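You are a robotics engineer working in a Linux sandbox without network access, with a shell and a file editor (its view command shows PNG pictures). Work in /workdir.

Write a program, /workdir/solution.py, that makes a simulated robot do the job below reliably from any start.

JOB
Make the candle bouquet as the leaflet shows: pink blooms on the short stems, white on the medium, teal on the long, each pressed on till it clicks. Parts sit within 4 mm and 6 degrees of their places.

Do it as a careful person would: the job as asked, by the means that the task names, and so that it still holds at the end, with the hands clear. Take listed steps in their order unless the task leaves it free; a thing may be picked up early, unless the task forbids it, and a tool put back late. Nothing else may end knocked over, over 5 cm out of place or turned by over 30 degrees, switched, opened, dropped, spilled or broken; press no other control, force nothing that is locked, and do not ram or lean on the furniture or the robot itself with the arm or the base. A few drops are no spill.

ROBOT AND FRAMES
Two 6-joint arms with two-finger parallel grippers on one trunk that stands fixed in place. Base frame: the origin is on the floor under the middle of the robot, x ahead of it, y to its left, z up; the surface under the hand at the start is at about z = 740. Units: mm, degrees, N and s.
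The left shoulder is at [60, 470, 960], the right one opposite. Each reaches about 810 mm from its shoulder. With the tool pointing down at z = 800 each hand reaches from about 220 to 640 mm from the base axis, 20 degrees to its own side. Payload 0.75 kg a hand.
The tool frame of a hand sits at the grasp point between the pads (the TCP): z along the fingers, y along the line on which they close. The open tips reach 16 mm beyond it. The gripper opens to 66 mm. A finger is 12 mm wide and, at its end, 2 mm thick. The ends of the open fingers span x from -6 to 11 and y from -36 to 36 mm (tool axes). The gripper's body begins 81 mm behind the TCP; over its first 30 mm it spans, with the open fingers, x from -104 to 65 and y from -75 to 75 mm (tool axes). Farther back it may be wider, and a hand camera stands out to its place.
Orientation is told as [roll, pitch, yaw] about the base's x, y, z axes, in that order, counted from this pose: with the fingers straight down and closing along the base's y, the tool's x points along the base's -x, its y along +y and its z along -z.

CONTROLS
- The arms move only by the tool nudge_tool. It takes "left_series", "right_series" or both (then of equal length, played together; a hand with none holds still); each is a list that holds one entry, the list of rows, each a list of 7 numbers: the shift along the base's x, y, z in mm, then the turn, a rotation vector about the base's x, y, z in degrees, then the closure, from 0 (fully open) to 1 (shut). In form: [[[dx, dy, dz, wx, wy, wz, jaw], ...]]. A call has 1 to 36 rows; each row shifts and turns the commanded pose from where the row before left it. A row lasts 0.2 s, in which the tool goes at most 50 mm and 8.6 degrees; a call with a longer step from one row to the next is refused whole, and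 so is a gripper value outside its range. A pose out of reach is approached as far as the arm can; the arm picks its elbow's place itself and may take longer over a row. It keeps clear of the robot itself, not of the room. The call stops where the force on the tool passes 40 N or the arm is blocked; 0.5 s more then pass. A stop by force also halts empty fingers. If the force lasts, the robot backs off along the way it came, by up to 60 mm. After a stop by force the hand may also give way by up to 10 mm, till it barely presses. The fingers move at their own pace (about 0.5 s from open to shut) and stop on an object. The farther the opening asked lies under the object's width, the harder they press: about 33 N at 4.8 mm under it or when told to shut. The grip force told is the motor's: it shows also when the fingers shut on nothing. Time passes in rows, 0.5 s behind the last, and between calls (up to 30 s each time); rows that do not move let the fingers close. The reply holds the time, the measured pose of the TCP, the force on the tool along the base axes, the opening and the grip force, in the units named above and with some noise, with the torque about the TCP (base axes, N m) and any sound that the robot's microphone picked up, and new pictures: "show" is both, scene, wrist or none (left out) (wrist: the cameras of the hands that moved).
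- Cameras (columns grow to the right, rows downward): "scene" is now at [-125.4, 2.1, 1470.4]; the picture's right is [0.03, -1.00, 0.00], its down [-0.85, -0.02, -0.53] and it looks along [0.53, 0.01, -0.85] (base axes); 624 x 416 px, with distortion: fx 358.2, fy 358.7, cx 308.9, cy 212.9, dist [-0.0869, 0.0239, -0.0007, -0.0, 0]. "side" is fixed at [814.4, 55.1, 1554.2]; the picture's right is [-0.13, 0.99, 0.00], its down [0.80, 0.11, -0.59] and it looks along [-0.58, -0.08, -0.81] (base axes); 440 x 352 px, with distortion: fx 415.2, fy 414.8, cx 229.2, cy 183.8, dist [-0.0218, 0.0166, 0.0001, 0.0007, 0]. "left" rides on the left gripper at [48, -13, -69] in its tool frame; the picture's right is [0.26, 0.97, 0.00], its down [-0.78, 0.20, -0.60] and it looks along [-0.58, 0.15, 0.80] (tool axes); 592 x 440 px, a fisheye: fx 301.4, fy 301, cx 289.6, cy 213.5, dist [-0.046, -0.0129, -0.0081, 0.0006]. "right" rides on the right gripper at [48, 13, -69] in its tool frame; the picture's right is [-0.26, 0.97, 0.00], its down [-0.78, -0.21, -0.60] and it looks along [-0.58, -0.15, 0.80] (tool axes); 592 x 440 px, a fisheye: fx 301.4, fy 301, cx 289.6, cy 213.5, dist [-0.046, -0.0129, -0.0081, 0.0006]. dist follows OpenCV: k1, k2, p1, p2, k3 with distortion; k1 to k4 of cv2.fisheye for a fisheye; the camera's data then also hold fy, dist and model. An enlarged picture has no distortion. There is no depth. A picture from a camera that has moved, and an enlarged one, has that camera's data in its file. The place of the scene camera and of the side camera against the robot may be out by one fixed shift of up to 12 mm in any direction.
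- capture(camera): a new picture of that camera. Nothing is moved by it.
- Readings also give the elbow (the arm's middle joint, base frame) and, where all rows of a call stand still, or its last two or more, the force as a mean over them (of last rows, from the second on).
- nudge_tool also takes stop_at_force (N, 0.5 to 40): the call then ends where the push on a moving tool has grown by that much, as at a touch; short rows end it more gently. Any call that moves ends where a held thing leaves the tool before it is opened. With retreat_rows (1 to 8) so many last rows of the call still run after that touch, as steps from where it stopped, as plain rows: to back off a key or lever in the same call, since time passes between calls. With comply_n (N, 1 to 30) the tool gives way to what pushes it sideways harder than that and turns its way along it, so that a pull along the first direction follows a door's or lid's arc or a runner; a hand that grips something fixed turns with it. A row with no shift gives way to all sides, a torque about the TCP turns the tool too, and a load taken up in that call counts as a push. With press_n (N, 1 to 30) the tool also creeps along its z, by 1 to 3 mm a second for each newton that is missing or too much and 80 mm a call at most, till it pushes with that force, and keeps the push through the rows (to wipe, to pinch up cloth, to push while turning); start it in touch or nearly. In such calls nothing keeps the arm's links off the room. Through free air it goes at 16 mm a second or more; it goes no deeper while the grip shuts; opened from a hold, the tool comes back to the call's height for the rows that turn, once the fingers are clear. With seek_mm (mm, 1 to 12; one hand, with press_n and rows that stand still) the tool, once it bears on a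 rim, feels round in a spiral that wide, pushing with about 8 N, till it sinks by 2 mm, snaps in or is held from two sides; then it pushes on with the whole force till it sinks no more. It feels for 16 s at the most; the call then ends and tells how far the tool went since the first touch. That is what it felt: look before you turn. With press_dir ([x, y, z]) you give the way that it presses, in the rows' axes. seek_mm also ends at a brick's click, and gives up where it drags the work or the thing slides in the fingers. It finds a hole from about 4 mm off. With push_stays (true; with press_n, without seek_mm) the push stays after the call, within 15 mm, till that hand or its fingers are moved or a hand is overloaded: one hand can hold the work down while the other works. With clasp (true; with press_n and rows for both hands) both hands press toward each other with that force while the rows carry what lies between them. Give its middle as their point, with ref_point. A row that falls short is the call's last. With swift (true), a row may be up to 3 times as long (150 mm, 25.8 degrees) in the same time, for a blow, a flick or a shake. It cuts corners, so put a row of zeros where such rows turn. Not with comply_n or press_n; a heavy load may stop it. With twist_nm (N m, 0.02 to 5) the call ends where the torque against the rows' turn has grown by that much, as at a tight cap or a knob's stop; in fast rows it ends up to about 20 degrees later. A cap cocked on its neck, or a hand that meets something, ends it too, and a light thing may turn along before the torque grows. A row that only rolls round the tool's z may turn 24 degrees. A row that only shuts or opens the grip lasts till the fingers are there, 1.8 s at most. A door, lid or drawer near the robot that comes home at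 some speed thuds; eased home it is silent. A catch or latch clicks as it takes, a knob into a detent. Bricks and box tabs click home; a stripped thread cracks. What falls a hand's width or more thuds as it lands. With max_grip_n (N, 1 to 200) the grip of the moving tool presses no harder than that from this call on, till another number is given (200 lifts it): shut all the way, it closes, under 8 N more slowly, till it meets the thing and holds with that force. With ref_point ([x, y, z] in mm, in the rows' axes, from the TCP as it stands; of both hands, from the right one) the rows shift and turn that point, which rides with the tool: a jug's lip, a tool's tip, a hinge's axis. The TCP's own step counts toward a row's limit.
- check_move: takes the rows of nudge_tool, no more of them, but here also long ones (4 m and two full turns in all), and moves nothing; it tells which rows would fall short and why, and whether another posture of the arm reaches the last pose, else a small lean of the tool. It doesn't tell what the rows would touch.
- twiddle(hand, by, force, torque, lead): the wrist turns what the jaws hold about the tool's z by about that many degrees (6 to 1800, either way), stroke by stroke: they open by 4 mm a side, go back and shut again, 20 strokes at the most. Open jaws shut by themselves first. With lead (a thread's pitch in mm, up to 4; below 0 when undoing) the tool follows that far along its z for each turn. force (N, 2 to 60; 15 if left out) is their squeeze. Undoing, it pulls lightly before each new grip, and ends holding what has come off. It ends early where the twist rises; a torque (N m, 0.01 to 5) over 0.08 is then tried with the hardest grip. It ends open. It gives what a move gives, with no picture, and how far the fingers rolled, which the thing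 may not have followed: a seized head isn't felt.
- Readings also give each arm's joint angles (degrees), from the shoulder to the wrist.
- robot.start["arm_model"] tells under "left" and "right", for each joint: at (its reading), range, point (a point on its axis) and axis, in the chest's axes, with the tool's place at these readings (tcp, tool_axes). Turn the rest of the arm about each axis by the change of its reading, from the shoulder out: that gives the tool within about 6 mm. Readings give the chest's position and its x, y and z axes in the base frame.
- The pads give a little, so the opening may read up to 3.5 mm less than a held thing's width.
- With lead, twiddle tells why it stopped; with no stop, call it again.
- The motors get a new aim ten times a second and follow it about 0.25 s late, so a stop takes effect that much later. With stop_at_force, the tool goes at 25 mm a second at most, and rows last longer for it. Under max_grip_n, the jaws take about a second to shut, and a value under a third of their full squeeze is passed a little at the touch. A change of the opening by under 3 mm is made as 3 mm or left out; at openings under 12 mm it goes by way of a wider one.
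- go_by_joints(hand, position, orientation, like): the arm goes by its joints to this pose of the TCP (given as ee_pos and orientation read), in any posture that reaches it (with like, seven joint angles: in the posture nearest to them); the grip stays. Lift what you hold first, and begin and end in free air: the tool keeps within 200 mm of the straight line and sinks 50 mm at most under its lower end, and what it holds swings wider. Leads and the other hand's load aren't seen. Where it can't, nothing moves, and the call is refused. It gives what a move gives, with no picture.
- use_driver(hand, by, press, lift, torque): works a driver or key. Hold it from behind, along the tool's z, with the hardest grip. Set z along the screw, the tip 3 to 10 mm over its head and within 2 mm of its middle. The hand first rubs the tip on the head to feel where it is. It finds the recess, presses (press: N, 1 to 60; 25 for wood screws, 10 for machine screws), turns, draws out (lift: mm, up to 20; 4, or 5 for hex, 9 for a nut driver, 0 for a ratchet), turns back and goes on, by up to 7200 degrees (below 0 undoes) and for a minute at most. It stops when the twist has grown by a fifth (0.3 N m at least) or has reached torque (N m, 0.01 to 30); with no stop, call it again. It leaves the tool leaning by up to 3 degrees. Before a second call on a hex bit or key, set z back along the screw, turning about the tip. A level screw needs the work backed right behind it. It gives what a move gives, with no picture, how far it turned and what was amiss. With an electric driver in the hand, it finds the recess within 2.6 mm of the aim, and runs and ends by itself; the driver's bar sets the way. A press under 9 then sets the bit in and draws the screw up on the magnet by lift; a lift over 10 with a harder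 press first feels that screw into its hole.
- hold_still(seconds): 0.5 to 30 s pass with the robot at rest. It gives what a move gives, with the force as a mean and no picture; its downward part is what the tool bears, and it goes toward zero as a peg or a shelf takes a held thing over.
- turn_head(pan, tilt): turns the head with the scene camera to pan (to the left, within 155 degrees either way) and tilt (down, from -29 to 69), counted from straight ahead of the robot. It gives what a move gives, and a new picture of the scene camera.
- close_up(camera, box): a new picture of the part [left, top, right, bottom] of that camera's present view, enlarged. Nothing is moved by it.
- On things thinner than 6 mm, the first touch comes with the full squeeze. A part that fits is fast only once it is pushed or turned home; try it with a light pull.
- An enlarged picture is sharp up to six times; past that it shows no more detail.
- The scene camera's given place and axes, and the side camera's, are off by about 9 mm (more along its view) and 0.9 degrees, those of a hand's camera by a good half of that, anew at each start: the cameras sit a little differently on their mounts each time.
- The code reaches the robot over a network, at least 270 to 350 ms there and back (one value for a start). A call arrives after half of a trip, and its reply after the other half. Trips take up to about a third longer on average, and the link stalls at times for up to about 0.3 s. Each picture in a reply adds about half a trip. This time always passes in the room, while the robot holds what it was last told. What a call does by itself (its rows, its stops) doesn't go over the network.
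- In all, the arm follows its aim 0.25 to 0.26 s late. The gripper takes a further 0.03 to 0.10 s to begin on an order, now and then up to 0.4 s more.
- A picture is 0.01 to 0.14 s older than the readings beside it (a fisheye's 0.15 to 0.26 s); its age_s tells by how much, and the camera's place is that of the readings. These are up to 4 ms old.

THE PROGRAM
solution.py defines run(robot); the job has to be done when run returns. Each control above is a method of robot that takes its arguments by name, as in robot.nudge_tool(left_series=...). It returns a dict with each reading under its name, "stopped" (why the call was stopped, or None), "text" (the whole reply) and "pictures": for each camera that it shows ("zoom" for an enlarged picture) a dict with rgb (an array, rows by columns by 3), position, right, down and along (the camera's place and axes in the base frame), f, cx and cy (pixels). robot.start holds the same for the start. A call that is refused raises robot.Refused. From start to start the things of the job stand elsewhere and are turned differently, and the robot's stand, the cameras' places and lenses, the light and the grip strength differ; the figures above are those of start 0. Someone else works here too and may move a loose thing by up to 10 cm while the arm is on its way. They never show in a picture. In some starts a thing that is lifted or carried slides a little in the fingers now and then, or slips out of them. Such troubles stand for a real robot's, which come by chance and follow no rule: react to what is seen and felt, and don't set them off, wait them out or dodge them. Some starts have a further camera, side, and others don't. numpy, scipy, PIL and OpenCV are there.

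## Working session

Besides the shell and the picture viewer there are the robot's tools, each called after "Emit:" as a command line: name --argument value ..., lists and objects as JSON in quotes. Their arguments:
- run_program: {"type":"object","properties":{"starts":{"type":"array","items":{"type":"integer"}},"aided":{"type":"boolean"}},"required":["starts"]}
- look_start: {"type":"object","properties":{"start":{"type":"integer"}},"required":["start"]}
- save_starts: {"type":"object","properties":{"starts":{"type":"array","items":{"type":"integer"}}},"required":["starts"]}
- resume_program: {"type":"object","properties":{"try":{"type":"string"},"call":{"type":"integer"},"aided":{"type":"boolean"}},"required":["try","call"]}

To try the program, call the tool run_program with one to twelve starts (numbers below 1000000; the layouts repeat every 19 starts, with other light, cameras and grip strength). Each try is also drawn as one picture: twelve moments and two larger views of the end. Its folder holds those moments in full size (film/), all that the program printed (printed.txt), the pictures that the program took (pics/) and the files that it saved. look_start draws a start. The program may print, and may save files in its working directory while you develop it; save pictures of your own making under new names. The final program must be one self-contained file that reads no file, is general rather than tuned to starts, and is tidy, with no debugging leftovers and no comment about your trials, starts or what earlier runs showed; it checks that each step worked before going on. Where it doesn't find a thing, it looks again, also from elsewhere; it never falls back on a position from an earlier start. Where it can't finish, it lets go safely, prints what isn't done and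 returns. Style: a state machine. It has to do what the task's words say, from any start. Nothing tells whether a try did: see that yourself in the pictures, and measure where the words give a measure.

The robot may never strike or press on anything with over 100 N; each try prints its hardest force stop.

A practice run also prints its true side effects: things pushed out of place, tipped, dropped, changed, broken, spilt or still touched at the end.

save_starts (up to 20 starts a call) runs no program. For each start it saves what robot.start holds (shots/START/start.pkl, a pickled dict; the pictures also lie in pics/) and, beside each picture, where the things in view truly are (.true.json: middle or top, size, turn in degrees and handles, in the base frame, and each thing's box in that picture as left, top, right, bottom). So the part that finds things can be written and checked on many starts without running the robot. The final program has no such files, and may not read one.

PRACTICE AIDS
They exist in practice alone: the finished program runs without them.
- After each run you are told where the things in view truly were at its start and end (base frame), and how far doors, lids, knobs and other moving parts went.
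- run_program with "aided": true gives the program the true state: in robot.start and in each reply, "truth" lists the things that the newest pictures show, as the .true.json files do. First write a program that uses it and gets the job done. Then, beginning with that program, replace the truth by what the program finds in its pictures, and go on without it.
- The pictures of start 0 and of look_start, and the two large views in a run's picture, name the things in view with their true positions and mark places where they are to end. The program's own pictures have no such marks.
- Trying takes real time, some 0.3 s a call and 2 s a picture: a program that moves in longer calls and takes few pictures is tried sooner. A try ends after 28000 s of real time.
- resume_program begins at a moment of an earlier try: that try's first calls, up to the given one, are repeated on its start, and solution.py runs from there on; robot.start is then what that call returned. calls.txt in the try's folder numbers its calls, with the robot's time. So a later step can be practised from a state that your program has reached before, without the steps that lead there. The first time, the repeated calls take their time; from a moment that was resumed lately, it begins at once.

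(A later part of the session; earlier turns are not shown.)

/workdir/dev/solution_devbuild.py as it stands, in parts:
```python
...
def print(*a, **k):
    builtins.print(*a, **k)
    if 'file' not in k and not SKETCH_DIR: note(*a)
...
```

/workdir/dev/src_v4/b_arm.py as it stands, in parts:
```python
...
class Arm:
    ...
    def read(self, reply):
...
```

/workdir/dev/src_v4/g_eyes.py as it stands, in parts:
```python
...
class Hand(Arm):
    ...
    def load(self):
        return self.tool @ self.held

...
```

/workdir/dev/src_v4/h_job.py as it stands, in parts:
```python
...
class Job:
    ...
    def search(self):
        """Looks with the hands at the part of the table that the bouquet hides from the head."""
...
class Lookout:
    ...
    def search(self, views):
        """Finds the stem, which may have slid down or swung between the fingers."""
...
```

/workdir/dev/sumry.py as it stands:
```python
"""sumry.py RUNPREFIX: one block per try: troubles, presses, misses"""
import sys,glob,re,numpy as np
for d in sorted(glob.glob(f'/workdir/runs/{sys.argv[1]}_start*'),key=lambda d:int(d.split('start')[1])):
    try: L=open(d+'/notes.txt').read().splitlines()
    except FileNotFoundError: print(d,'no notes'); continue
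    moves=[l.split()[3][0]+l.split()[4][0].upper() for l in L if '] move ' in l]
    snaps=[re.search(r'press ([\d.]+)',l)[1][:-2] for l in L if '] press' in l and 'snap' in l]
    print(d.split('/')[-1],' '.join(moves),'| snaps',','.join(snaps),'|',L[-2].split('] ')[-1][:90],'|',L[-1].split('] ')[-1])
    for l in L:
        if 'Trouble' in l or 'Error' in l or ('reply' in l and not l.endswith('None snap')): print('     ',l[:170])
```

Emit:
run_program --starts '[16,18,31,32,33,34,35,36]' --aided true

```text
start 16: the program ran to its end; ended at 794 s after 443 calls; force stops 0; side effects: none; picture: runs/022_start16/film.png
truly, at the start (base frame, mm): planter block middle [289.0, -103.0, 770.0], turned 77.0 degrees; short stem middle [310.0, 60.0, 792.0], turned -90.0 degrees; short stem middle [355.0, 60.0, 792.0], turned -90.0 degrees; medium stem middle [399.0, 60.0, 807.0], turned -90.0 degrees; medium stem middle [446.0, 61.0, 807.0], turned -90.0 degrees; long stem middle [492.0, 59.0, 822.0], turned -90.0 degrees; pink bloom candle middle [496.0, -289.0, 753.0], turned -94.0 degrees; pink bloom candle middle [486.0, -419.0, 753.0], turned 167.0 degrees; white bloom candle middle [352.0, -270.0, 753.0], turned 84.0 degrees; white bloom candle middle [306.0, -363.0, 753.0], turned -29.0 degrees; teal bloom candle middle [438.0, -9.0, 753.0], turned 131.0 degrees; bouquet leaflet middle [675.0, -87.0, 873.0], turned -100.0 degrees
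truly, at the end (base frame, mm): planter block middle [289.0, -103.0, 770.0], turned 77.0 degrees; short stem middle [245.0, -130.0, 807.0], turned 24.0 degrees; short stem middle [331.0, -76.0, 807.0], turned -37.0 degrees; medium stem middle [316.0, -147.0, 822.0], turned -54.0 degrees; medium stem middle [261.0, -60.0, 822.0], turned -108.0 degrees; long stem middle [287.0, -102.0, 837.0], turned -110.0 degrees; pink bloom candle middle [330.0, -76.0, 858.0], turned 6.0 degrees; pink bloom candle middle [243.0, -130.0, 858.0], turned -138.0 degrees; white bloom candle middle [318.0, -148.0, 888.0], turned 102.0 degrees; white bloom candle middle [259.0, -61.0, 888.0], turned -39.0 degrees; teal bloom candle middle [286.0, -101.0, 918.0], turned 105.0 degrees
The bouquet is finished.
cpu 77 calls 443 time 790.6

start 18: the program ran to its end; ended at 765 s after 437 calls; force stops 0; side effects: none; picture: runs/022_start18/film.png
truly, at the start (base frame, mm): planter block middle [449.0, 43.0, 770.0], turned 159.0 degrees; short stem middle [310.0, 160.0, 792.0], turned -90.0 degrees; short stem middle [355.0, 160.0, 792.0], turned -90.0 degrees; medium stem middle [399.0, 160.0, 807.0], turned -90.0 degrees; medium stem middle [445.0, 161.0, 807.0], turned -90.0 degrees; long stem middle [492.0, 159.0, 822.0], turned -90.0 degrees; pink bloom candle middle [271.0, 49.0, 753.0], turned 70.0 degrees; pink bloom candle middle [439.0, -317.0, 753.0], turned 119.0 degrees; white bloom candle middle [268.0, -51.0, 753.0], turned -11.0 degrees; white bloom candle middle [292.0, -250.0, 753.0], turned 85.0 degrees; teal bloom candle middle [321.0, -149.0, 753.0], turned 96.0 degrees; bouquet leaflet middle [655.0, 5.0, 873.0], turned -89.0 degrees
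truly, at the end (base frame, mm): planter block middle [449.0, 43.0, 770.0], turned 159.0 degrees; short stem middle [428.0, 90.0, 807.0], turned -71.0 degrees; short stem middle [470.0, -4.0, 807.0], turned -108.0 degrees; medium stem middle [402.0, 23.0, 822.0], turned -109.0 degrees; medium stem middle [495.0, 65.0, 822.0], turned -75.0 degrees; long stem middle [449.0, 44.0, 837.0], turned -101.0 degrees; pink bloom candle middle [470.0, -6.0, 858.0], turned 23.0 degrees; pink bloom candle middle [429.0, 91.0, 858.0], turned -174.0 degrees; white bloom candle middle [495.0, 67.0, 888.0], turned 45.0 degrees; white bloom candle middle [402.0, 24.0, 888.0], turned 64.0 degrees; teal bloom candle middle [449.0, 46.0, 918.0], turned 140.0 degrees
The bouquet is finished.
cpu 71 calls 437 time 761.2

start 31: the program ran to its end; ended at 803 s after 441 calls; force stops 0; side effects: none; picture: runs/022_start31/film.png
truly, at the start (base frame, mm): planter block middle [403.0, 30.0, 770.0], turned -88.0 degrees; short stem middle [310.0, 260.0, 792.0], turned -90.0 degrees; short stem middle [355.0, 260.0, 792.0], turned -90.0 degrees; medium stem middle [399.0, 260.0, 807.0], turned -90.0 degrees; medium stem middle [446.0, 261.0, 807.0], turned -90.0 degrees; long stem middle [492.0, 259.0, 822.0], turned -90.0 degrees; pink bloom candle middle [284.0, -44.0, 753.0], turned -3.0 degrees; pink bloom candle middle [396.0, -155.0, 753.0], turned -100.0 degrees; white bloom candle middle [388.0, 163.0, 753.0], turned -133.0 degrees; white bloom candle middle [315.0, -117.0, 753.0], turned 177.0 degrees; teal bloom candle middle [513.0, -110.0, 753.0], turned 156.0 degrees; bouquet leaflet middle [685.0, 130.0, 873.0], turned -85.0 degrees
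truly, at the end (base frame, mm): planter block middle [403.0, 30.0, 770.0], turned -88.0 degrees; short stem middle [437.0, 67.0, 807.0], turned -95.0 degrees; short stem middle [369.0, -7.0, 807.0], turned -107.0 degrees; medium stem middle [365.0, 66.0, 822.0], turned -111.0 degrees; medium stem middle [439.0, -5.0, 822.0], turned -101.0 degrees; long stem middle [402.0, 30.0, 837.0], turned -82.0 degrees; pink bloom candle middle [370.0, -7.0, 858.0], turned -67.0 degrees; pink bloom candle middle [437.0, 66.0, 858.0], turned -44.0 degrees; white bloom candle middle [363.0, 67.0, 888.0], turned 158.0 degrees; white bloom candle middle [438.0, -6.0, 888.0], turned 167.0 degrees; teal bloom candle middle [402.0, 29.0, 918.0], turned 140.0 degrees; silicone plug middle [500.0, -613.0, 753.0], turned -90.0 degrees
Trouble: the pink part isn't where it was seen
The bouquet is finished.
cpu 69 calls 441 time 799.4

start 32: the program ran to its end; ended at 752 s after 430 calls; force stops 0; side effects: none; picture: runs/022_start32/film.png
truly, at the start (base frame, mm): planter block middle [495.0, -103.0, 770.0], turned 26.0 degrees; short stem middle [360.0, 110.0, 792.0], turned -90.0 degrees; short stem middle [405.0, 110.0, 792.0], turned -90.0 degrees; medium stem middle [449.0, 110.0, 807.0], turned -90.0 degrees; medium stem middle [496.0, 111.0, 807.0], turned -90.0 degrees; long stem middle [542.0, 109.0, 822.0], turned -90.0 degrees; pink bloom candle middle [356.0, -279.0, 753.0], turned -89.0 degrees; pink bloom candle middle [551.0, -267.0, 753.0], turned -165.0 degrees; white bloom candle middle [475.0, -273.0, 753.0], turned 68.0 degrees; white bloom candle middle [322.0, -387.0, 753.0], turned 128.0 degrees; teal bloom candle middle [451.0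, -371.0, 753.0], turned 109.0 degrees; bouquet leaflet middle [732.0, -126.0, 873.0], turned -85.0 degrees
truly, at the end (base frame, mm): planter block middle [495.0, -103.0, 770.0], turned 27.0 degrees; short stem middle [542.0, -119.0, 807.0], turned -170.0 degrees; short stem middle [446.0, -87.0, 807.0], turned -90.0 degrees; medium stem middle [477.0, -150.0, 822.0], turned -57.0 degrees; medium stem middle [512.0, -55.0, 822.0], turned -77.0 degrees; long stem middle [496.0, -103.0, 837.0], turned -75.0 degrees; pink bloom candle middle [445.0, -87.0, 858.0], turned -74.0 degrees; pink bloom candle middle [541.0, -120.0, 858.0], turned -115.0 degrees; white bloom candle middle [514.0, -55.0, 888.0], turned 108.0 degrees; white bloom candle middle [476.0, -149.0, 888.0], turned 175.0 degrees; teal bloom candle middle [498.0, -102.0, 918.0], turned 153.0 degrees
The bouquet is finished.
cpu 64 calls 430 time 748.1

start 33: the program ran to its end; ended at 764 s after 423 calls; force stops 0; side effects: none; picture: runs/022_start33/film.png
truly, at the start (base frame, mm): planter block middle [312.0, -85.0, 770.0], turned -46.0 degrees; short stem middle [310.0, 160.0, 792.0], turned -90.0 degrees; short stem middle [355.0, 160.0, 792.0], turned -90.0 degrees; medium stem middle [399.0, 160.0, 807.0], turned -90.0 degrees; medium stem middle [446.0, 161.0, 807.0], turned -90.0 degrees; long stem middle [492.0, 159.0, 822.0], turned -90.0 degrees; pink bloom candle middle [461.0, 62.0, 753.0], turned 13.0 degrees; pink bloom candle middle [446.0, -122.0, 753.0], turned 30.0 degrees; white bloom candle middle [618.0, -259.0, 753.0], turned -176.0 degrees; white bloom candle middle [296.0, -248.0, 753.0], turned -34.0 degrees; teal bloom candle middle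 [405.0, -219.0, 753.0], turned 54.0 degrees; bouquet leaflet middle [687.0, 17.0, 873.0], turned -80.0 degrees
truly, at the end (base frame, mm): planter block middle [312.0, -84.0, 770.0], turned -45.0 degrees; short stem middle [311.0, -136.0, 807.0], turned -38.0 degrees; short stem middle [312.0, -34.0, 807.0], turned -106.0 degrees; medium stem middle [261.0, -84.0, 822.0], turned -107.0 degrees; medium stem middle [362.0, -85.0, 822.0], turned -98.0 degrees; long stem middle [311.0, -84.0, 837.0], turned -115.0 degrees; pink bloom candle middle [313.0, -35.0, 858.0], turned 0.0 degrees; pink bloom candle middle [310.0, -137.0, 858.0], turned -25.0 degrees; white bloom candle middle [261.0, -83.0, 888.0], turned -135.0 degrees; white bloom candle middle [360.0, -86.0, 888.0], turned -82.0 degrees; teal bloom candle middle [311.0, -84.0, 918.0], turned 22.0 degrees
The bouquet is finished.
cpu 75 calls 423 time 760.5

start 34: the program ran to its end; ended at 761 s after 435 calls; force stops 0; side effects: none; picture: runs/022_start34/film.png
truly, at the start (base frame, mm): planter block middle [548.0, -65.0, 770.0], turned -24.0 degrees; short stem middle [410.0, 110.0, 792.0], turned -90.0 degrees; short stem middle [455.0, 110.0, 792.0], turned -90.0 degrees; medium stem middle [499.0, 110.0, 807.0], turned -90.0 degrees; medium stem middle [546.0, 111.0, 807.0], turned -90.0 degrees; long stem middle [592.0, 109.0, 822.0], turned -90.0 degrees; pink bloom candle middle [370.0, -10.0, 753.0], turned 130.0 degrees; pink bloom candle middle [624.0, -223.0, 753.0], turned 173.0 degrees; white bloom candle middle [419.0, -126.0, 753.0], turned 102.0 degrees; white bloom candle middle [422.0, -251.0, 753.0], turned 105.0 degrees; teal bloom candle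 middle [508.0, -285.0, 753.0], turned -136.0 degrees
truly, at the end (base frame, mm): planter block middle [548.0, -66.0, 770.0], turned -25.0 degrees; short stem middle [595.0, -48.0, 807.0], turned -71.0 degrees; short stem middle [500.0, -83.0, 807.0], turned -43.0 degrees; medium stem middle [565.0, -114.0, 822.0], turned -107.0 degrees; medium stem middle [529.0, -18.0, 822.0], turned -83.0 degrees; long stem middle [548.0, -67.0, 837.0], turned -89.0 degrees; pink bloom candle middle [594.0, -48.0, 858.0], turned 156.0 degrees; pink bloom candle middle [498.0, -84.0, 858.0], turned -156.0 degrees; white bloom candle middle [564.0, -115.0, 888.0], turned 128.0 degrees; white bloom candle middle [528.0, -19.0, 888.0], turned 147.0 degrees; teal bloom candle middle [548.0, -69.0, 918.0], turned -84.0 degrees
The bouquet is finished.
cpu 62 calls 435 time 756.8

start 35: the program ran to its end; ended at 839 s after 455 calls; force stops 0; side effects: none; picture: runs/022_start35/film.png
truly, at the start (base frame, mm): planter block middle [289.0, -103.0, 770.0], turned 77.0 degrees; short stem middle [310.0, 60.0, 792.0], turned -90.0 degrees; short stem middle [355.0, 60.0, 792.0], turned -90.0 degrees; medium stem middle [399.0, 60.0, 807.0], turned -90.0 degrees; medium stem middle [446.0, 61.0, 807.0], turned -90.0 degrees; long stem middle [492.0, 59.0, 822.0], turned -90.0 degrees; pink bloom candle middle [496.0, -289.0, 753.0], turned -94.0 degrees; pink bloom candle middle [486.0, -419.0, 753.0], turned 167.0 degrees; white bloom candle middle [352.0, -270.0, 753.0], turned 84.0 degrees; white bloom candle middle [306.0, -363.0, 753.0], turned -29.0 degrees; teal bloom candle middle [438.0, -9.0, 753.0], turned 131.0 degrees; bouquet leaflet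 middle [675.0, -87.0, 873.0], turned -100.0 degrees
truly, at the end (base frame, mm): planter block middle [288.0, -103.0, 770.0], turned 77.0 degrees; short stem middle [246.0, -130.0, 807.0], turned 23.0 degrees; short stem middle [331.0, -77.0, 807.0], turned -41.0 degrees; medium stem middle [314.0, -146.0, 822.0], turned -54.0 degrees; medium stem middle [261.0, -61.0, 822.0], turned -112.0 degrees; long stem middle [288.0, -102.0, 837.0], turned -109.0 degrees; pink bloom candle middle [330.0, -77.0, 858.0], turned -56.0 degrees; pink bloom candle middle [247.0, -131.0, 858.0], turned -139.0 degrees; white bloom candle middle [313.0, -145.0, 888.0], turned 101.0 degrees; white bloom candle middle [260.0, -63.0, 888.0], turned -41.0 degrees; teal bloom candle middle [289.0, -100.0, 918.0], turned 109.0 degrees
The bouquet is finished.
cpu 77 calls 455 time 834.8

start 36: the program ran to its end; ended at 788 s after 435 calls; force stops 0; side effects: none; picture: runs/022_start36/film.png
truly, at the start (base frame, mm): planter block middle [420.0, -9.0, 770.0], turned 6.0 degrees; short stem middle [360.0, 210.0, 792.0], turned -90.0 degrees; short stem middle [405.0, 210.0, 792.0], turned -90.0 degrees; medium stem middle [449.0, 210.0, 807.0], turned -90.0 degrees; medium stem middle [495.0, 211.0, 807.0], turned -90.0 degrees; long stem middle [542.0, 209.0, 822.0], turned -90.0 degrees; pink bloom candle middle [562.0, 33.0, 753.0], turned 26.0 degrees; pink bloom candle middle [593.0, -271.0, 753.0], turned 91.0 degrees; white bloom candle middle [311.0, 140.0, 753.0], turned 2.0 degrees; white bloom candle middle [366.0, -158.0, 753.0], turned -121.0 degrees; teal bloom candle middle [403.0, -255.0, 753.0], turned -169.0 degrees; bouquet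 leaflet middle [757.0, 63.0, 873.0], turned -80.0 degrees
truly, at the end (base frame, mm): planter block middle [420.0, -9.0, 770.0], turned 6.0 degrees; short stem middle [387.0, -49.0, 807.0], turned -102.0 degrees; short stem middle [451.0, 30.0, 807.0], turned -93.0 degrees; medium stem middle [379.0, 23.0, 822.0], turned -100.0 degrees; medium stem middle [459.0, -41.0, 822.0], turned -95.0 degrees; long stem middle [421.0, -10.0, 837.0], turned -78.0 degrees; pink bloom candle middle [451.0, 29.0, 858.0], turned 54.0 degrees; pink bloom candle middle [387.0, -50.0, 858.0], turned 132.0 degrees; white bloom candle middle [458.0, -43.0, 888.0], turned -8.0 degrees; white bloom candle middle [377.0, 23.0, 888.0], turned -94.0 degrees; teal bloom candle middle [422.0, -11.0, 918.0], turned 171.0 degrees
Trouble: the pink part isn't where it was seen
The bouquet is finished.
cpu 65 calls 435 time 784.3
```

```bash
cd /workdir && python3 dev/sumry.py 022; python3 dev/final.py 022; cat dev/final.py; python3 dev/slides.py 022 | tail -30
```

```text
022_start16 sR sR pR pR mR mL wR wR lL tR | snaps 19,16,13,13,19 | The bouquet is finished. | cpu 77 calls 443 time 790.6
022_start18 sR sL pR pR mL mL wL wR lL tL | snaps 16,16,16,19,16 | The bouquet is finished. | cpu 71 calls 437 time 761.2
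022_start31 sL sL pR pR pR mL mL wL wL lL tR | snaps 16,16,16,16,16 | The bouquet is finished. | cpu 69 calls 441 time 799.4
      [107 224s] Trouble: the pink part isn't where it was seen
022_start32 sR sR pR pR mR mL wR wR lL tR | snaps 16,16,16,19,16 | The bouquet is finished. | cpu 64 calls 430 time 748.1
022_start33 sR sL pR pR mL mL wR wR lL tR | snaps 16,16,16,13,16 | The bouquet is finished. | cpu 75 calls 423 time 760.5
022_start34 sR sR pR pR mR mL wR wR lL tR | snaps 19,16,16,19,19 | The bouquet is finished. | cpu 62 calls 435 time 756.8
022_start35 sR sR pR pR mR mL wR wR lL tR | snaps 16,13,13,19,16 | The bouquet is finished. | cpu 77 calls 455 time 834.8
022_start36 sL sL pR pL pL mL mL wR wR lL tR | snaps 13,16,19,19,13 | The bouquet is finished. | cpu 65 calls 435 time 784.3
      [138 279s] Trouble: the pink part isn't where it was seen
022_start16 sh (-0.8,-0.0) z807 t2 | sh (-1.2,0.0) z807 t2 | me (0.0,-0.8) z822 t2 | me (-1.0,-0.2) z822 t1 | lo (-2.0,1.0) z837 t1 | pi (-2.2,0.0) z858 t2 | pi (-2.8,-0.0) z858 t2 | wh (2.0,-1.8) z888 t2 | wh (-3.0,-1.2) z888 t1 | te (-3.0,2.0) z918 t1
022_start18 sh (-0.3,0.5) z807 t1 | sh (0.3,-0.5) z807 t2 | me (-0.5,0.7) z822 t2 | me (-0.5,1.3) z822 t2 | lo (0.0,1.0) z837 t2 | pi (0.3,-2.5) z858 t2 | pi (0.7,1.5) z858 t1 | wh (-0.5,3.3) z888 t2 | wh (-0.5,1.7) z888 t2 | te (0.0,3.0) z918 t2
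022_start31 sh (-0.7,-0.2) z807 t2 | sh (0.7,0.2) z807 t2 | me (-0.8,1.3) z822 t2 | me (-1.2,-0.3) z822 t2 | lo (-1.0,0.0) z837 t1 | pi (1.7,0.2) z858 t2 | pi (-0.7,-1.2) z858 t2 | wh (-2.8,2.3) z888 t2 | wh (-2.2,-1.3) z888 t2 | te (-1.0,-1.0) z918 t1
022_start32 sh (-1.4,-0.3) z807 t2 | sh (-0.6,0.3) z807 t1 | me (-2.3,1.4) z822 t2 | me (1.3,-0.4) z822 t2 | lo (1.0,0.0) z837 t1 | pi (-1.6,0.3) z858 t1 | pi (-2.4,-1.3) z858 t2 | wh (3.3,-0.4) z888 t2 | wh (-3.3,2.4) z888 t2 | te (3.0,1.0) z918 t1
022_start33 sh (-1.0,-1.1) z807 t2 | sh (0.0,-0.9) z807 t2 | me (-0.1,0.0) z822 t1 | me (-0.9,-1.0) z822 t1 | lo (-1.0,0.0) z837 t0 | pi (1.0,-1.9) z858 t2 | pi (-2.0,-2.1) z858 t2 | wh (-0.1,1.0) z888 t1 | wh (-2.9,-2.0) z888 t1 | te (-1.0,0.0) z918 t0
022_start34 sh (-0.8,0.6) z807 t2 | sh (-0.2,0.4) z807 t2 | me (-0.4,-0.2) z822 t1 | me (-1.6,0.2) z822 t2 | lo (0.0,-1.0) z837 t1 | pi (-1.8,0.6) z858 t2 | pi (-2.2,-0.6) z858 t2 | wh (-1.4,-1.2) z888 t1 | wh (-2.6,-0.8) z888 t2 | te (0.0,-3.0) z918 t1
022_start35 sh (1.2,-0.0) z807 t2 | sh (-0.2,-1.0) z807 t2 | me (-1.0,0.2) z822 t2 | me (-0.0,-1.2) z822 t2 | lo (0.0,1.0) z837 t1 | pi (-1.2,-1.0) z858 t2 | pi (2.2,-1.0) z858 t2 | wh (-2.0,1.2) z888 t2 | wh (-1.0,-3.2) z888 t2 | te (1.0,3.0) z918 t1
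022_start36 sh (-1.0,-0.4) z807 t1 | sh (-1.0,-0.6) z807 t2 | me (-1.4,-0.0) z822 t1 | me (-0.6,0.0) z822 t2 | lo (1.0,-1.0) z837 t2 | pi (-1.0,-1.6) z858 t2 | pi (-1.0,-1.4) z858 t2 | wh (-1.6,-2.0) z888 t2 | wh (-3.4,-0.0) z888 t1 | te (2.0,-2.0) z918 t2
import sys,glob,pickle,numpy as np
def report(T):
    b=[t for t in T if t['name'].startswith('planter')][0]; c=np.array(b['centre'][:2]); a=np.radians(b['yaw']); R=np.array([[np.cos(a),-np.sin(a)],[np.sin(a),np.cos(a)]])
    H=c+np.array([[0,0],[36,36],[-36,36],[-36,-36],[36,-36]])@R.T; out=[]
    for t in T:
        if 'stem' in t['name'] or 'bloom' in t['name']:
            d=np.array(t['centre'][:2])-H; d=d[np.linalg.norm(d,axis=1).argmin()]
            out.append(f"{t['name'][:2]} ({d[0]:.1f},{d[1]:.1f}) z{t['centre'][2]:.0f} t{t.get('tilt','')}")
    return ' | '.join(out)
if __name__=='__main__':
  for d in sorted(glob.glob(f'/workdir/runs/{sys.argv[1]}_start*')):
    log=pickle.load(open(d+'/log.pkl','rb')); T=[r['truth'] for n,k,r in log if isinstance(r,dict) and r.get('truth')]
    print(d.split('/')[-1],report(max(T[-4:],key=len)))
022_start16
   call 41 right short stem jump [-7.1 12.9 -9.4] moved 237 tilt 1->10 width 5.6->5.6
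   call 82 right short stem jump [-5.7  8.4 -6.9] moved 162 tilt 1->10 width 5.9->5.9
   call 162 right pink bloom c jump [ 4.3 10.  -8.6] moved 287 tilt 1->4 width 43.6->43.6
   call 206 right medium stem jump [-7.1  8.8 -4.2] moved 285 tilt 1->13 width 5.6->5.6
022_start18
022_start31
   call 331 left white bloom  jump [-5.5 -5.3 -5.7] moved 188 tilt 0->4 width 44.0->44.0
   call 167 right pink bloom c jump [4.2 5.4 5.6] moved 174 tilt 1->2 width 43.7->43.7
022_start32
   call 119 right pink bloom c jump [ 6.9 -6.4 -0. ] moved 253 tilt 1->3 width 44.2->44.2
   call 320 right white bloom  jump [-0.5 -4.5 -0.2] moved 59 tilt 0->1 width 43.9->43.9
022_start33
022_start34
022_start35
   call 252 left medium stem jump [ 20.6 -41.3   2.3] moved 59 tilt 1->2 width 5.0->5.0
   call 41 right short stem jump [-6.7 14.  -9.1] moved 236 tilt 0->10 width 6.2->6.2
   call 88 right short stem jump [-5.9  8.2 -7.8] moved 163 tilt 1->10 width 6.4->6.4
   call 207 right medium stem jump [-7.2 10.  -5.1] moved 323 tilt 1->14 width 5.9->5.9
   call 429 right teal bloom c jump [3.7 2.  1.7] moved 290 tilt 1->5 width 42.7->41.6
022_start36
```

```bash
cd /workdir && cat src/d_parts.py; cat shots/18/pics/000_scene.true.json | head -60
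```

```text
# ---------------------------------------------------------------- the parts' shapes

TABLE_Z = 740.0
PLANTER_HALF, PLANTER_HEIGHT, HOLE_PITCH, HOLE_DEPTH = 60.0, 60.0, 36.0, 40.0
STRIPE_TOP, STRIPE_BOTTOM, STRIPE_HALF = -23.5, -39.5, 60.4
HOLES = np.array([[0, 0, 0], [1, 1, 0], [-1, 1, 0], [-1, -1, 0], [1, -1, 0]]) * HOLE_PITCH
PLAIN_TOP = np.array([(x, y, 0) for x in (-50, -18, 18, 50) for y in (-50, -18, 18, 50)])
STEM_LENGTH = {"short": 94.0, "medium": 124.0, "long": 154.0}
BLOOM_FOR = {"short": "pink", "medium": "white", "long": "teal"}
PEG_LENGTH = 9.0
RACK_ORDER, RACK_PITCH, RACK_HEIGHT, RACK_FLOOR = ("short", "short", "medium", "medium", "long"), 45.3, 40.0, 5.0
BLOOM_RADIUS, DISC_HEIGHT, WICK_HEIGHT = 23.0, 25.5, 34.0
DISC_PROFILE = [(24.4, 6.36), (25.8, 6.07), (26.7, 0.8)]
CALYX_PROFILE = [(0.0, 13.55), (10.0, 18.1), (10.5, 21.0), (18.0, 23.0)]
LEAFLET_HALF, LEAFLET_HEIGHT, LEAFLET_LEAN = 210.0, 282.0, 20.0


def finger_outlines(eye):
    """Silhouette edges of the two open fingers in the tool frame."""
    outlines = []
    for side in (-1, 1):
        near, far, base, outer, flank = (np.array([x, side * (y + FULL_OPENING / 2), z]) for x, y, z in (
            (4.65, 0, 16), (-4.65, 0, 16), (-15, 0, -32.8), (4.65, 2.2, 16), (12.5, 19.1, -22.8)))
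        edges = [(outer, flank, 16, (1, side, 1)), (near, far, 8, (0, -side, 1)), (far, base, 16, (-1, -side, 0))]
        for a, b, count, outward in edges[:2] if side * eye[1] > 0 else edges:
            outlines.append(straight_edge(a + 0.1 * (b - a), b - 0.1 * (b - a), count, outward, eye, "dark"))
    return outlines


def stem_outlines(length, low=-np.inf, high=np.inf, spacing=1.5):
    """A stem's frame has its origin at the foot."""
    profile = [(0, 1.2), (4, 3), (length - 16, 3), (length - 11, 6.92), (length - 9, 6.92), (length - 8.99, 3), (length - 2, 3), (length, 2)]
    return lambda eye: [silhouette(profile, eye, "green", spacing, low, high)]


def disc_outlines(eye):
    """The yellow middle of a bloom. A bloom's frame has its origin at the mouth of the socket."""
    return [silhouette(DISC_PROFILE, eye, "gold", spacing=0.6)]


def bloom_outlines(eye):
    return disc_outlines(eye) + [silhouette(CALYX_PROFILE, eye, "green", spacing=1.0, high=7.0)]


def planter_outlines(free_holes=()):
    """The planter's frame has its origin in the middle of the top."""

    def outlines_from(eye):
        outlines, half = [], PLANTER_HALF
        faces = [heading(90 * k) for k in range(4)]
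        facing = [(eye - half * n) @ n / np.linalg.norm(eye - half * n) for n in faces]
        for k, n in enumerate(faces):
            t = np.cross(UP, n)
            a, b = half * n - 0.94 * half * t, half * n + 0.94 * half * t
            if facing[k] < -0.02:
                outlines.append(straight_edge(a, b, 24, n - UP * 1e-3, eye, "white"))
            if facing[k] > 0.12:
                outlines.append(straight_edge(a, b, 16, -UP, eye, "white", "white", step=-1))
                for z, outward in ((STRIPE_TOP, UP), (STRIPE_BOTTOM, -UP)):
                    shift = z * UP + (STRIPE_HALF - half) * n
                    outlines.append(straight_edge(a + shift, b + shift, 20, outward, eye, "teal", "white"))
                for side in (-1, 1):
                    if facing[(k + side) % 4] < -0.02:
                        corner = half * (n + side * t)
                        outlines.append(straight_edge(corner - 2 * UP, corner + (STRIPE_TOP + 2) * UP, 6, side * t, eye, "white"))
                        outlines.append(straight_edge(corner + (STRIPE_TOP - 2) * UP, corner + (STRIPE_BOTTOM + 2) * UP, 6, side * t, eye, "teal"))
        for hole in HOLES[list(free_holes)]:
            sight = unit(eye - hole)
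            if sight[2] > 0.55:
                rim, radial = ring(3.3, -2.0, 14)
                seen = (radial @ sight < 0.1) | (sight[2] > 0.76)
                outlines.append(Outline(hole + rim[seen], radial[seen], "any", "white", step=1))
        return outlines

    return outlines_from


def leaflet_outlines(eye):
    """The foot of the leaflet's face. Its frame lies in the middle of that edge, with x pointing away from the reader."""
    slant, end = rot([0, LEAFLET_LEAN, 0])[:, 2], np.array([0, LEAFLET_HALF, 0])
    return [straight_edge(-0.97 * end, 0.97 * end, 30, (-1, 0, 0), eye, "white")] + [
        straight_edge(side * end + 8 * slant, side * end + 70 * slant, 6, side * end, eye, "white") for side in (-1, 1)]


class Solid:
    """Room that a thing takes up: a box with these half sizes, grown sideways by radius."""

    def __init__(self, pose, half, radius=0.0):
        self.pose, self.half, self.radius = pose, np.array(half, np.float32), radius

    def distance(self, points):
        over = np.abs((points - self.pose.p.astype(np.float32)) @ self.pose.R.astype(np.float32)) - self.half
        x, y, z = over[..., 0], over[..., 1], over[..., 2]
        side = np.hypot(np.maximum(x, 0), np.maximum(y, 0)) + np.minimum(np.maximum(x, y), 0) - self.radius
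        return np.hypot(np.maximum(side, 0), np.maximum(z, 0)) + np.minimum(np.maximum(side, z), 0)

    def hides(self, points, eye, margin=1.0):
        """Whether it stands between each point and the eye."""
        steps, points = np.arange(8.0, 420.0, 6.0)[:, None], np.asarray(points)[..., None, :]
        between = steps[:, 0] < np.linalg.norm(eye - points, axis=-1)
        return np.any((self.distance(points + steps * unit(eye - points)) < margin) & between, axis=-1)


def column(foot, height, radius):
    return Solid(Pose(foot + UP * height / 2), (0, 0, height / 2), radius)


def bloom_solids(foot):
    return [column(foot, 22, BLOOM_RADIUS), column(foot, 29, 13)]


def beam(a, b, radius):
    return Solid(Pose((a + b) / 2, turn_onto(UP, b - a)), (0, 0, np.linalg.norm(b - a) / 2 + radius / 2), radius)


def arm_solids(hand, pose):
    """Room that an arm takes up with its tool at this pose."""
    wrist, elbow = wrist_of(pose), elbow_of(hand, inverse(hand, pose))
    return [Solid(pose @ Pose([0, 0, -12]), (12, 38, 28)), Solid(pose @ Pose([18, 0, -72]), (46, 75, 33)),
            Solid(pose @ Pose([-38, 0, -125]), (72, 30, 22)), beam(pose([0, 0, -120]), wrist, 40),
            beam(wrist, elbow, 42), beam(elbow, SHOULDER[hand], 50)]


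def hand_spheres(hand, opening):
    """Rows of x, y, z and radius in the tool frame that cover a hand."""
    finger = [(0, 1, 12, 5), (3, 3, 2, 5.5), (4, 7, -9, 7.5), (5, 11, -22, 10), (9, 15, -38, 14), (12, 20, -58, 17), (10, 25, -74, 17)]
    spheres = [(across, side * (opening / 2 + y), z, r) for x, y, z, r in finger for across in sorted({-x, x}) for side in (-1, 1)]
    spheres += [(x, y, -93, 16) for x in (-9, 9) for y in np.linspace(-62, 62, 6)]
    camera = -13 * SIDE[hand]
    spheres += [(48, camera, -69, 12), (53, camera, -82, 14), (32, camera, -88, 12), (-85, 8, -120, 28), (-85, -8, -120, 28), (-45, 0, -115, 20)]
    return np.array(spheres + [(-4, 0, z, 36) for z in (-125, -160, -195)])


def swept_spheres(hand, spheres, poses, q):
    """Centres and radii of these spheres of the hand, and of some along the forearm, at each of many poses."""
    wrist = wrist_of(poses)[..., None, :]
    forearm = wrist + np.array([0.15, 0.3, 0.5])[:, None] * (elbow_of(hand, q)[..., None, :] - wrist)
    centres = np.concatenate([poses.p[..., None, :] + spheres[..., :3] @ np.swapaxes(poses.R, -1, -2), forearm], axis=-2)
    return centres.astype(np.float32), np.r_[np.atleast_2d(spheres[..., 3])[0], 36, 36, 36].astype(np.float32)

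{"time_s": 0.0, "things": [{"name": "planter block", "centre": [449.0, 43.0, 770.0], "size": [120.0, 120.0, 60.0], "yaw": 159.0, "tilt": 0, "foot_top_z": [740.0, 800.0], "box": [284, 168, 336, 220]}, {"name": "short stem", "centre": [310.0, 160.0, 792.0], "size": [14.0, 14.0, 94.0], "yaw": -90.0, "tilt": 0, "foot_top_z": [745.0, 839.0], "box": [261, 215, 267, 230]}, {"name": "short stem", "centre": [355.0, 160.0, 792.0], "size": [14.0, 14.0, 94.0], "yaw": -90.0, "tilt": 0, "foot_top_z": [745.0, 839.0], "box": [264, 201, 269, 216]}, {"name": "medium stem", "centre": [399.0, 160.0, 807.0], "size": [14.0, 14.0, 124.0], "yaw": -90.0, "tilt": 1, "foot_top_z": [745.0, 869.0], "box": [265, 183, 272, 205]}, {"name": "medium stem", "centre": [445.0, 161.0, 807.0], "size": [14.0, 14.0, 124.0], "yaw": -90.0, "tilt": 1, "foot_top_z": [745.0, 869.0], "box": [267, 169, 273, 193]}, {"name": "long stem", "centre": [492.0, 159.0, 822.0], "size": [14.0, 14.0, 154.0], "yaw": -90.0, "tilt": 1, "foot_top_z": [745.0, 899.0], "box": [270, 150, 276, 182]}, {"name": "pink bloom candle", "centre": [271.0, 49.0, 753.0], "size": [46.0, 46.0, 26.0], "yaw": 70.0, "tilt": 0, "foot_top_z": [740.0, 766.0], "box": [296, 238, 312, 254]}, {"name": "pink bloom candle", "centre": [439.0, -317.0, 753.0], "size": [46.0, 46.0, 26.0], "yaw": 119.0, "tilt": 0, "foot_top_z": [740.0, 766.0], "box": [416, 201, 431, 214]}, {"name": "white bloom candle", "centre": [268.0, -51.0, 753.0], "size": [46.0, 46.0, 26.0], "yaw": -11.0, "tilt": 0, "foot_top_z": [740.0, 766.0], "box": [330, 242, 347, 258]}, {"name": "white bloom candle", "centre": [292.0, -250.0, 753.0], "size": [46.0, 46.0, 26.0], "yaw": 85.0, "tilt": 0, "foot_top_z": [740.0, 766.0], "box": [400, 240, 417, 255]}, {"name": "teal bloom candle", "centre": [321.0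, -149.0, 753.0], "size": [46.0, 46.0, 26.0], "yaw": 96.0, "tilt": 0, "foot_top_z": [740.0, 766.0], "box": [365, 229, 381, 244]}, {"name": "bouquet leaflet", "centre": [655.0, 5.0, 873.0], "size": [420.0, 193.0, 265.0], "yaw": -89.0, "tilt": 0, "foot_top_z": [740.0, 1005.0], "box": [262, 76, 398, 178]}]}
```

```bash
cd /workdir && cat > dev/leans.py <<'EOF'
import sys,glob,pickle,numpy as np
rows={}
for d in sorted(glob.glob('/workdir/runs/0[12]*_start*')):
    try: log=pickle.load(open(d+'/log.pkl','rb'))
    except Exception: continue
    if not isinstance(log,list) or len(log)<380: continue
    T=[r['truth'] for n,k,r in log if isinstance(r,dict) and r.get('truth')]
    if not T: continue
    T=max(T[-4:],key=len)
    b=[t for t in T if t['name'].startswith('planter')][0]; c=np.array(b['centre'][:2]); a=np.radians(b['yaw']); R=np.array([[np.cos(a),-np.sin(a)],[np.sin(a),np.cos(a)]])
    H=np.array([[0,0],[36,36],[-36,36],[-36,-36],[36,-36]])
    for t in T:
        if ('stem' in t['name'] or 'bloom' in t['name']) and t['centre'][2]>800:
            p=(np.array(t['centre'][:2])-c)@R; e=p-H; k=np.linalg.norm(e,axis=1).argmin()
            if np.linalg.norm(e[k])<10: rows.setdefault(t['name'],[]).append([*e[k],t['tilt'],k])
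for n,v in rows.items():
    v=np.array(v); r=np.hypot(v[:,0],v[:,1]); ang=np.degrees(np.arctan2(v[:,1],v[:,0]))
    print(n,len(v),'r mean %.2f sd %.2f med %.2f max %.2f'%(r.mean(),r.std(),np.median(r),r.max()),'tilts',np.bincount(v[:,2].astype(int)))
    if 'bloom' in n:
        print('   ',np.histogram(r,np.arange(0,5.1,.5))[0], 'angle mod 90', np.histogram(ang%90,np.arange(0,91,15))[0])
        print('    r by angle',[round(r[(ang%90>=a)&(ang%90<a+15)].mean(),2) for a in range(0,90,15) if ((ang%90>=a)&(ang%90<a+15)).any()])
EOF
python3 dev/leans.py
```

```text
short stem 60 r mean 0.95 sd 0.36 med 1.00 max 1.74 tilts [ 0 13 47]
medium stem 59 r mean 1.19 sd 0.48 med 1.23 max 2.68 tilts [ 0 27 32]
long stem 29 r mean 1.35 sd 0.53 med 1.00 max 2.24 tilts [ 1 22  6]
pink bloom candle 60 r mean 2.29 sd 0.49 med 2.29 max 3.37 tilts [ 0 11 49]
    [ 0  0  3 15 21 18  3  0  0  0] angle mod 90 [15 10 11  6  9  9]
    r by angle [np.float64(2.36), np.float64(2.33), np.float64(2.41), np.float64(1.8), np.float64(2.27), np.float64(2.31)]
white bloom candle 58 r mean 2.91 sd 0.60 med 3.01 max 4.30 tilts [ 0 26 32]
    [ 0  0  1  5  6 16 22  6  2  0] angle mod 90 [ 6 12  9 17  9  5]
    r by angle [np.float64(3.13), np.float64(2.78), np.float64(2.94), np.float64(2.85), np.float64(2.87), np.float64(3.18)]
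teal bloom candle 29 r mean 3.01 sd 0.78 med 3.16 max 4.24 tilts [ 1 22  6]
    [ 0  0  3  0  3  4 11  4  4  0] angle mod 90 [5 4 5 5 4 6]
    r by angle [np.float64(3.58), np.float64(2.79), np.float64(3.05), np.float64(2.13), np.float64(3.15), np.float64(3.27)]
```

```bash
cd /workdir && cat > dev/leans2.py <<'EOF'
import sys,glob,pickle,numpy as np
rows={}
H=np.array([[0,0],[36,36],[-36,36],[-36,-36],[36,-36]])
for d in sorted(glob.glob('/workdir/runs/0[12]*_start*')):
    try: log=pickle.load(open(d+'/log.pkl','rb'))
    except Exception: continue
    if not isinstance(log,list) or len(log)<380: continue
    first={}; b=None; snaps=[]
    for n,k,r in log:
        if not isinstance(r,dict): continue
        if 'snap' in str(r.get('heard','')): snaps.append(r['time_s'])
        if not r.get('truth') or 'time_s' not in r: continue
        T=r['truth']; bb=[t for t in T if t['name'].startswith('planter')]
        if not bb: continue
        b=bb[0]; c=np.array(b['centre'][:2]); a=np.radians(b['yaw']); R=np.array([[np.cos(a),-np.sin(a)],[np.sin(a),np.cos(a)]])
        for t in T:
            z={'pink':858,'whit':888,'teal':918}.get(t['name'][:4])
            if z and abs(t['centre'][2]-z)<0.6 and snaps:
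                p=(np.array(t['centre'][:2])-c)@R; e=p-H; kk=np.linalg.norm(e,axis=1).argmin()
                if np.linalg.norm(e[kk])<6:
                    t0=first.setdefault(kk,snaps[-1]); rows.setdefault(t['name'],[]).append([r['time_s']-t0,np.linalg.norm(e[kk]),t['tilt']])
for n,v in rows.items():
    v=np.array(v); print(n)
    for a,b in zip([0,5,10,15,20,30,60,120,240,400],[5,10,15,20,30,60,120,240,400,900]):
        s=(v[:,0]>=a)&(v[:,0]<b)
        if s.any(): print('  ',a,b,s.sum(),'r %.2f sd %.2f tilt %.2f'%(v[s,1].mean(),v[s,1].std(),v[s,2].mean()))
EOF
python3 dev/leans2.py; tail -32 runs/022_start32/notes.txt | cut -c1-200
```

```text
pink bloom candle
   0 5 65 r 1.74 sd 0.62 tilt 1.09
   5 10 56 r 1.82 sd 0.53 tilt 1.11
   10 15 30 r 1.84 sd 0.53 tilt 1.13
   15 20 8 r 1.88 sd 0.49 tilt 0.88
   20 30 87 r 1.84 sd 0.54 tilt 1.14
   30 60 427 r 1.88 sd 0.55 tilt 1.17
   60 120 1147 r 1.99 sd 0.51 tilt 1.24
   120 240 2262 r 2.08 sd 0.46 tilt 1.38
   240 400 3620 r 2.20 sd 0.45 tilt 1.62
   400 900 2242 r 2.25 sd 0.48 tilt 1.80
white bloom candle
   0 5 3 r 2.35 sd 0.90 tilt 1.00
   5 10 2 r 3.53 sd 0.00 tilt 1.00
   10 15 1 r 3.53 sd 0.00 tilt 1.00
   15 20 1 r 3.53 sd 0.00 tilt 1.00
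   20 30 4 r 3.53 sd 0.00 tilt 1.00
   30 60 56 r 3.07 sd 1.26 tilt 1.36
   60 120 578 r 2.64 sd 0.80 tilt 1.14
   120 240 1293 r 2.69 sd 0.71 tilt 1.23
   240 400 1744 r 2.63 sd 0.61 tilt 1.34
   400 900 429 r 2.74 sd 0.59 tilt 1.64
teal bloom candle
   0 5 4 r 2.02 sd 1.30 tilt 0.75
   5 10 4 r 2.83 sd 1.41 tilt 1.50
   10 15 2 r 2.83 sd 1.41 tilt 1.50
   60 120 2 r 4.30 sd 0.17 tilt 1.50
   120 240 185 r 2.86 sd 1.17 tilt 1.13
   240 400 1 r 3.16 sd 0.00 tilt 2.00
[406 717s] top match 0.99
[406 717s] stem [-1.06  0.2   0.58 -0.09 -0.02 -0.  ] 86 0.87 [1.67 0.79 0.36 0.3  0.64 1.  ]
[407 717s] bloom [-1.01 -0.72  0.29 -1.22  1.19  0.  ] 95 0.67 [0.12 0.13 0.05 0.3  0.32 1.  ]
[407 717s] held change [-0.23 -0.11 -0.01  0.35  1.64 -0.3 ]
[407 717s] miss 26 [ 17.66  11.65 -11.54   1.86  -1.53   0.16] trim [0.71 1.47 0.61]
[409 720s] stem [-0.93 -0.59  1.25 -0.18  0.22 -0.  ] 100 0.96 [1.25 0.53 0.23 0.21 0.48 1.  ]
[409 720s] miss 14 [ 0.65 -0.98 -9.54 -0.05  0.45 -0.08] trim [0.68 1.19 0.64]
[413 724s] stem [-1.6   0.39 -0.33 -0.19  0.48  0.  ] 97 0.95 [1.35 0.58 0.22 0.23 0.53 1.  ]
[413 724s] miss 14 [-0.36 -0.75 -1.19 -0.4   0.48 -0.02] trim [0.73 0.68 0.58]
[413 724s]    truth above [  2.   2. 106.] tilts 1 1 world err [ 0.94 -0.02  5.13]
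[414 727s] engaged [ 0.76 -1.55  1.69  0.05 -0.46 -0.45] [0.8 1.  2.8]
[415 729s] press 4.0 [-2.14 -0.05  0.19 -0.1   0.38  0.52] [-2.39 -1.99  5.43] 
[416 731s] press 7.0 [-0.94 -0.75  0.29  0.01  0.33 -0.11] [0.92 0.54 8.86] 
[417 733s] press 10.0 [-1.54  0.25 -0.21  0.06  0.25  0.29] [ 1.22  1.68 13.12] 
[418 735s] press 13.0 [-1.44 -0.05 -0.31  0.13  0.28  0.16] [ 0.29  0.5  16.39] 
[419 736s]    reply nudge_tool None snap
[419 736s] press 16.0 [-1.74 -0.75 -1.31  0.08  0.37 -0.04] [ 1.54  1.97 17.19] snap
[424 743s] bloom [-0.8  -0.36  0.21  0.35  0.69 -0.  ] 69 0.92 [0.68 0.36 0.39 0.52 0.52 1.  ]
[424 743s] seated [ 0.09 -1.26  0.84]
[424 743s] == SURVEY
[426 748s] planter [-0.    0.    0.06  0.03 -0.    0.  ] 176 0.96
[428 748s] survey planter [ 496.18 -100.55] 26.5 rack [363.8 113. ] 0 leaflet (array([ 639., -128.]), 4) []
[429 748s]    errors [('pl', [1, 2])]
[429 748s] == PLAN
[429 748s] == INSPECT
[430 748s] inspect 0 teal 1.0
[430 748s] inspect 1 white 0.99
[430 748s] inspect 2 pink 0.98
[430 748s] inspect 3 white 0.98
[430 748s] inspect 4 pink 0.0
[430 748s] The bouquet is finished.
[430 748s] cpu 64 calls 430 time 748.1
```

```bash
cd /workdir && cat > dev/leans3.py <<'EOF'
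import sys,glob,re,numpy as np
rows={}
for d in sorted(glob.glob('/workdir/runs/02[12]_start*')+glob.glob('/workdir/runs/015_start*')):
    L=open(d+'/notes.txt').read().splitlines(); kind=None
    for i,l in enumerate(L):
        if '] move ' in l: kind=l.split()[3]
        if '] standing' in l and 'stem [' in L[i-1]:
            v=np.array(re.search(r'stem \[([^\]]*)\]',L[i-1])[1].split(),float)
            rows.setdefault(kind,[]).append(np.hypot(v[3],v[4]))
for k,v in rows.items(): print(k,len(v),np.round(np.sort(v),1))
EOF
python3 dev/leans3.py
cat > dev/leans4.py <<'EOF'
import sys,glob,pickle,numpy as np
d=sys.argv[1]
log=pickle.load(open(d+'/log.pkl','rb')); last={}
for i,(n,k,r) in enumerate(log):
    if not isinstance(r,dict) or not r.get('truth') or 'time_s' not in r: continue
    for t in r['truth']:
        if 'stem' in t['name'] and t['foot_top_z'][0]>758 and t['foot_top_z'][0]<762 or 'bloom' in t['name'] and round(t['centre'][2]) in (858,888,918):
            key=(t['name'],round(t['centre'][0]/30),round(t['centre'][1]/30)); v=(tuple(t['centre']),t['yaw'],t['tilt'])
            if last.get(key,[(0,)])[-1][1:]!=v: last.setdefault(key,[]).append((round(r['time_s']),*v))
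for k,v in last.items():
    if 'bloom' in k[0]: print(k[0],' '.join(f"{a}s:({c[0]:.0f},{c[1]:.0f})y{y:.0f}t{t}" for a,c,y,t in v))
EOF
python3 dev/leans4.py runs/022_start32;python3 dev/leans4.py runs/022_start31
```

```text
short 51 [0.  0.1 0.1 0.1 0.1 0.1 0.1 0.1 0.1 0.1 0.1 0.1 0.1 0.1 0.1 0.1 0.1 0.1
 0.1 0.1 0.1 0.1 0.1 0.2 0.2 0.2 0.2 0.2 0.2 0.2 0.3 0.3 0.3 0.3 0.3 0.4
 0.5 0.5 0.6 0.6 0.8 0.9 0.9 1.  1.  1.1 1.1 1.3 1.4 1.4 1.4]
medium 51 [0.1 0.1 0.1 0.1 0.1 0.1 0.1 0.2 0.2 0.2 0.2 0.2 0.2 0.2 0.2 0.2 0.2 0.3
 0.3 0.3 0.3 0.3 0.3 0.4 0.5 0.6 0.8 0.9 0.9 0.9 1.  1.1 1.1 1.1 1.1 1.1
 1.2 1.2 1.2 1.2 1.2 1.2 1.3 1.3 1.3 1.3 1.4 1.4 1.5 1.5 1.5]
long 25 [0.1 0.1 0.1 0.1 0.1 0.2 0.2 0.2 0.3 0.6 0.8 0.8 0.8 0.9 0.9 1.  1.1 1.1
 1.2 1.3 1.4 1.4 1.5 1.5 1.5]
pink bloom candle 251s:(446,-87)y-74t1 253s:(447,-87)y-74t1 255s:(446,-87)y-74t1 260s:(445,-87)y-74t1
pink bloom candle 315s:(541,-120)y-115t1 321s:(540,-120)y-115t2 322s:(541,-120)y-115t2
white bloom candle 530s:(511,-56)y109t1 531s:(511,-56)y108t1 535s:(512,-56)y109t1 536s:(513,-56)y109t1 729s:(513,-55)y109t1 731s:(513,-55)y108t2 733s:(514,-55)y108t2
white bloom candle 591s:(477,-151)y175t1 593s:(478,-151)y175t1 595s:(476,-151)y175t2 598s:(475,-150)y174t2 600s:(476,-149)y174t2 735s:(476,-149)y175t2
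teal bloom candle 733s:(495,-100)y153t1 735s:(495,-101)y153t1 738s:(494,-101)y153t1
teal bloom candle 740s:(498,-102)y153t1
pink bloom candle 281s:(436,66)y-44t1 286s:(436,66)y-44t2 288s:(437,66)y-44t2
pink bloom candle 352s:(368,-6)y-67t0 354s:(367,-6)y-67t1 359s:(370,-7)y-67t1 644s:(370,-6)y-67t2 786s:(370,-7)y-67t2
white bloom candle 578s:(440,-7)y167t1 584s:(440,-7)y167t2 585s:(438,-5)y167t1 640s:(438,-6)y167t1 713s:(438,-6)y167t2
white bloom candle 640s:(366,66)y158t0 642s:(366,65)y157t0 646s:(366,67)y158t1 648s:(364,67)y158t1 784s:(364,67)y158t2 786s:(363,67)y158t2
teal bloom candle 788s:(402,30)y140t0 790s:(402,29)y140t1
```

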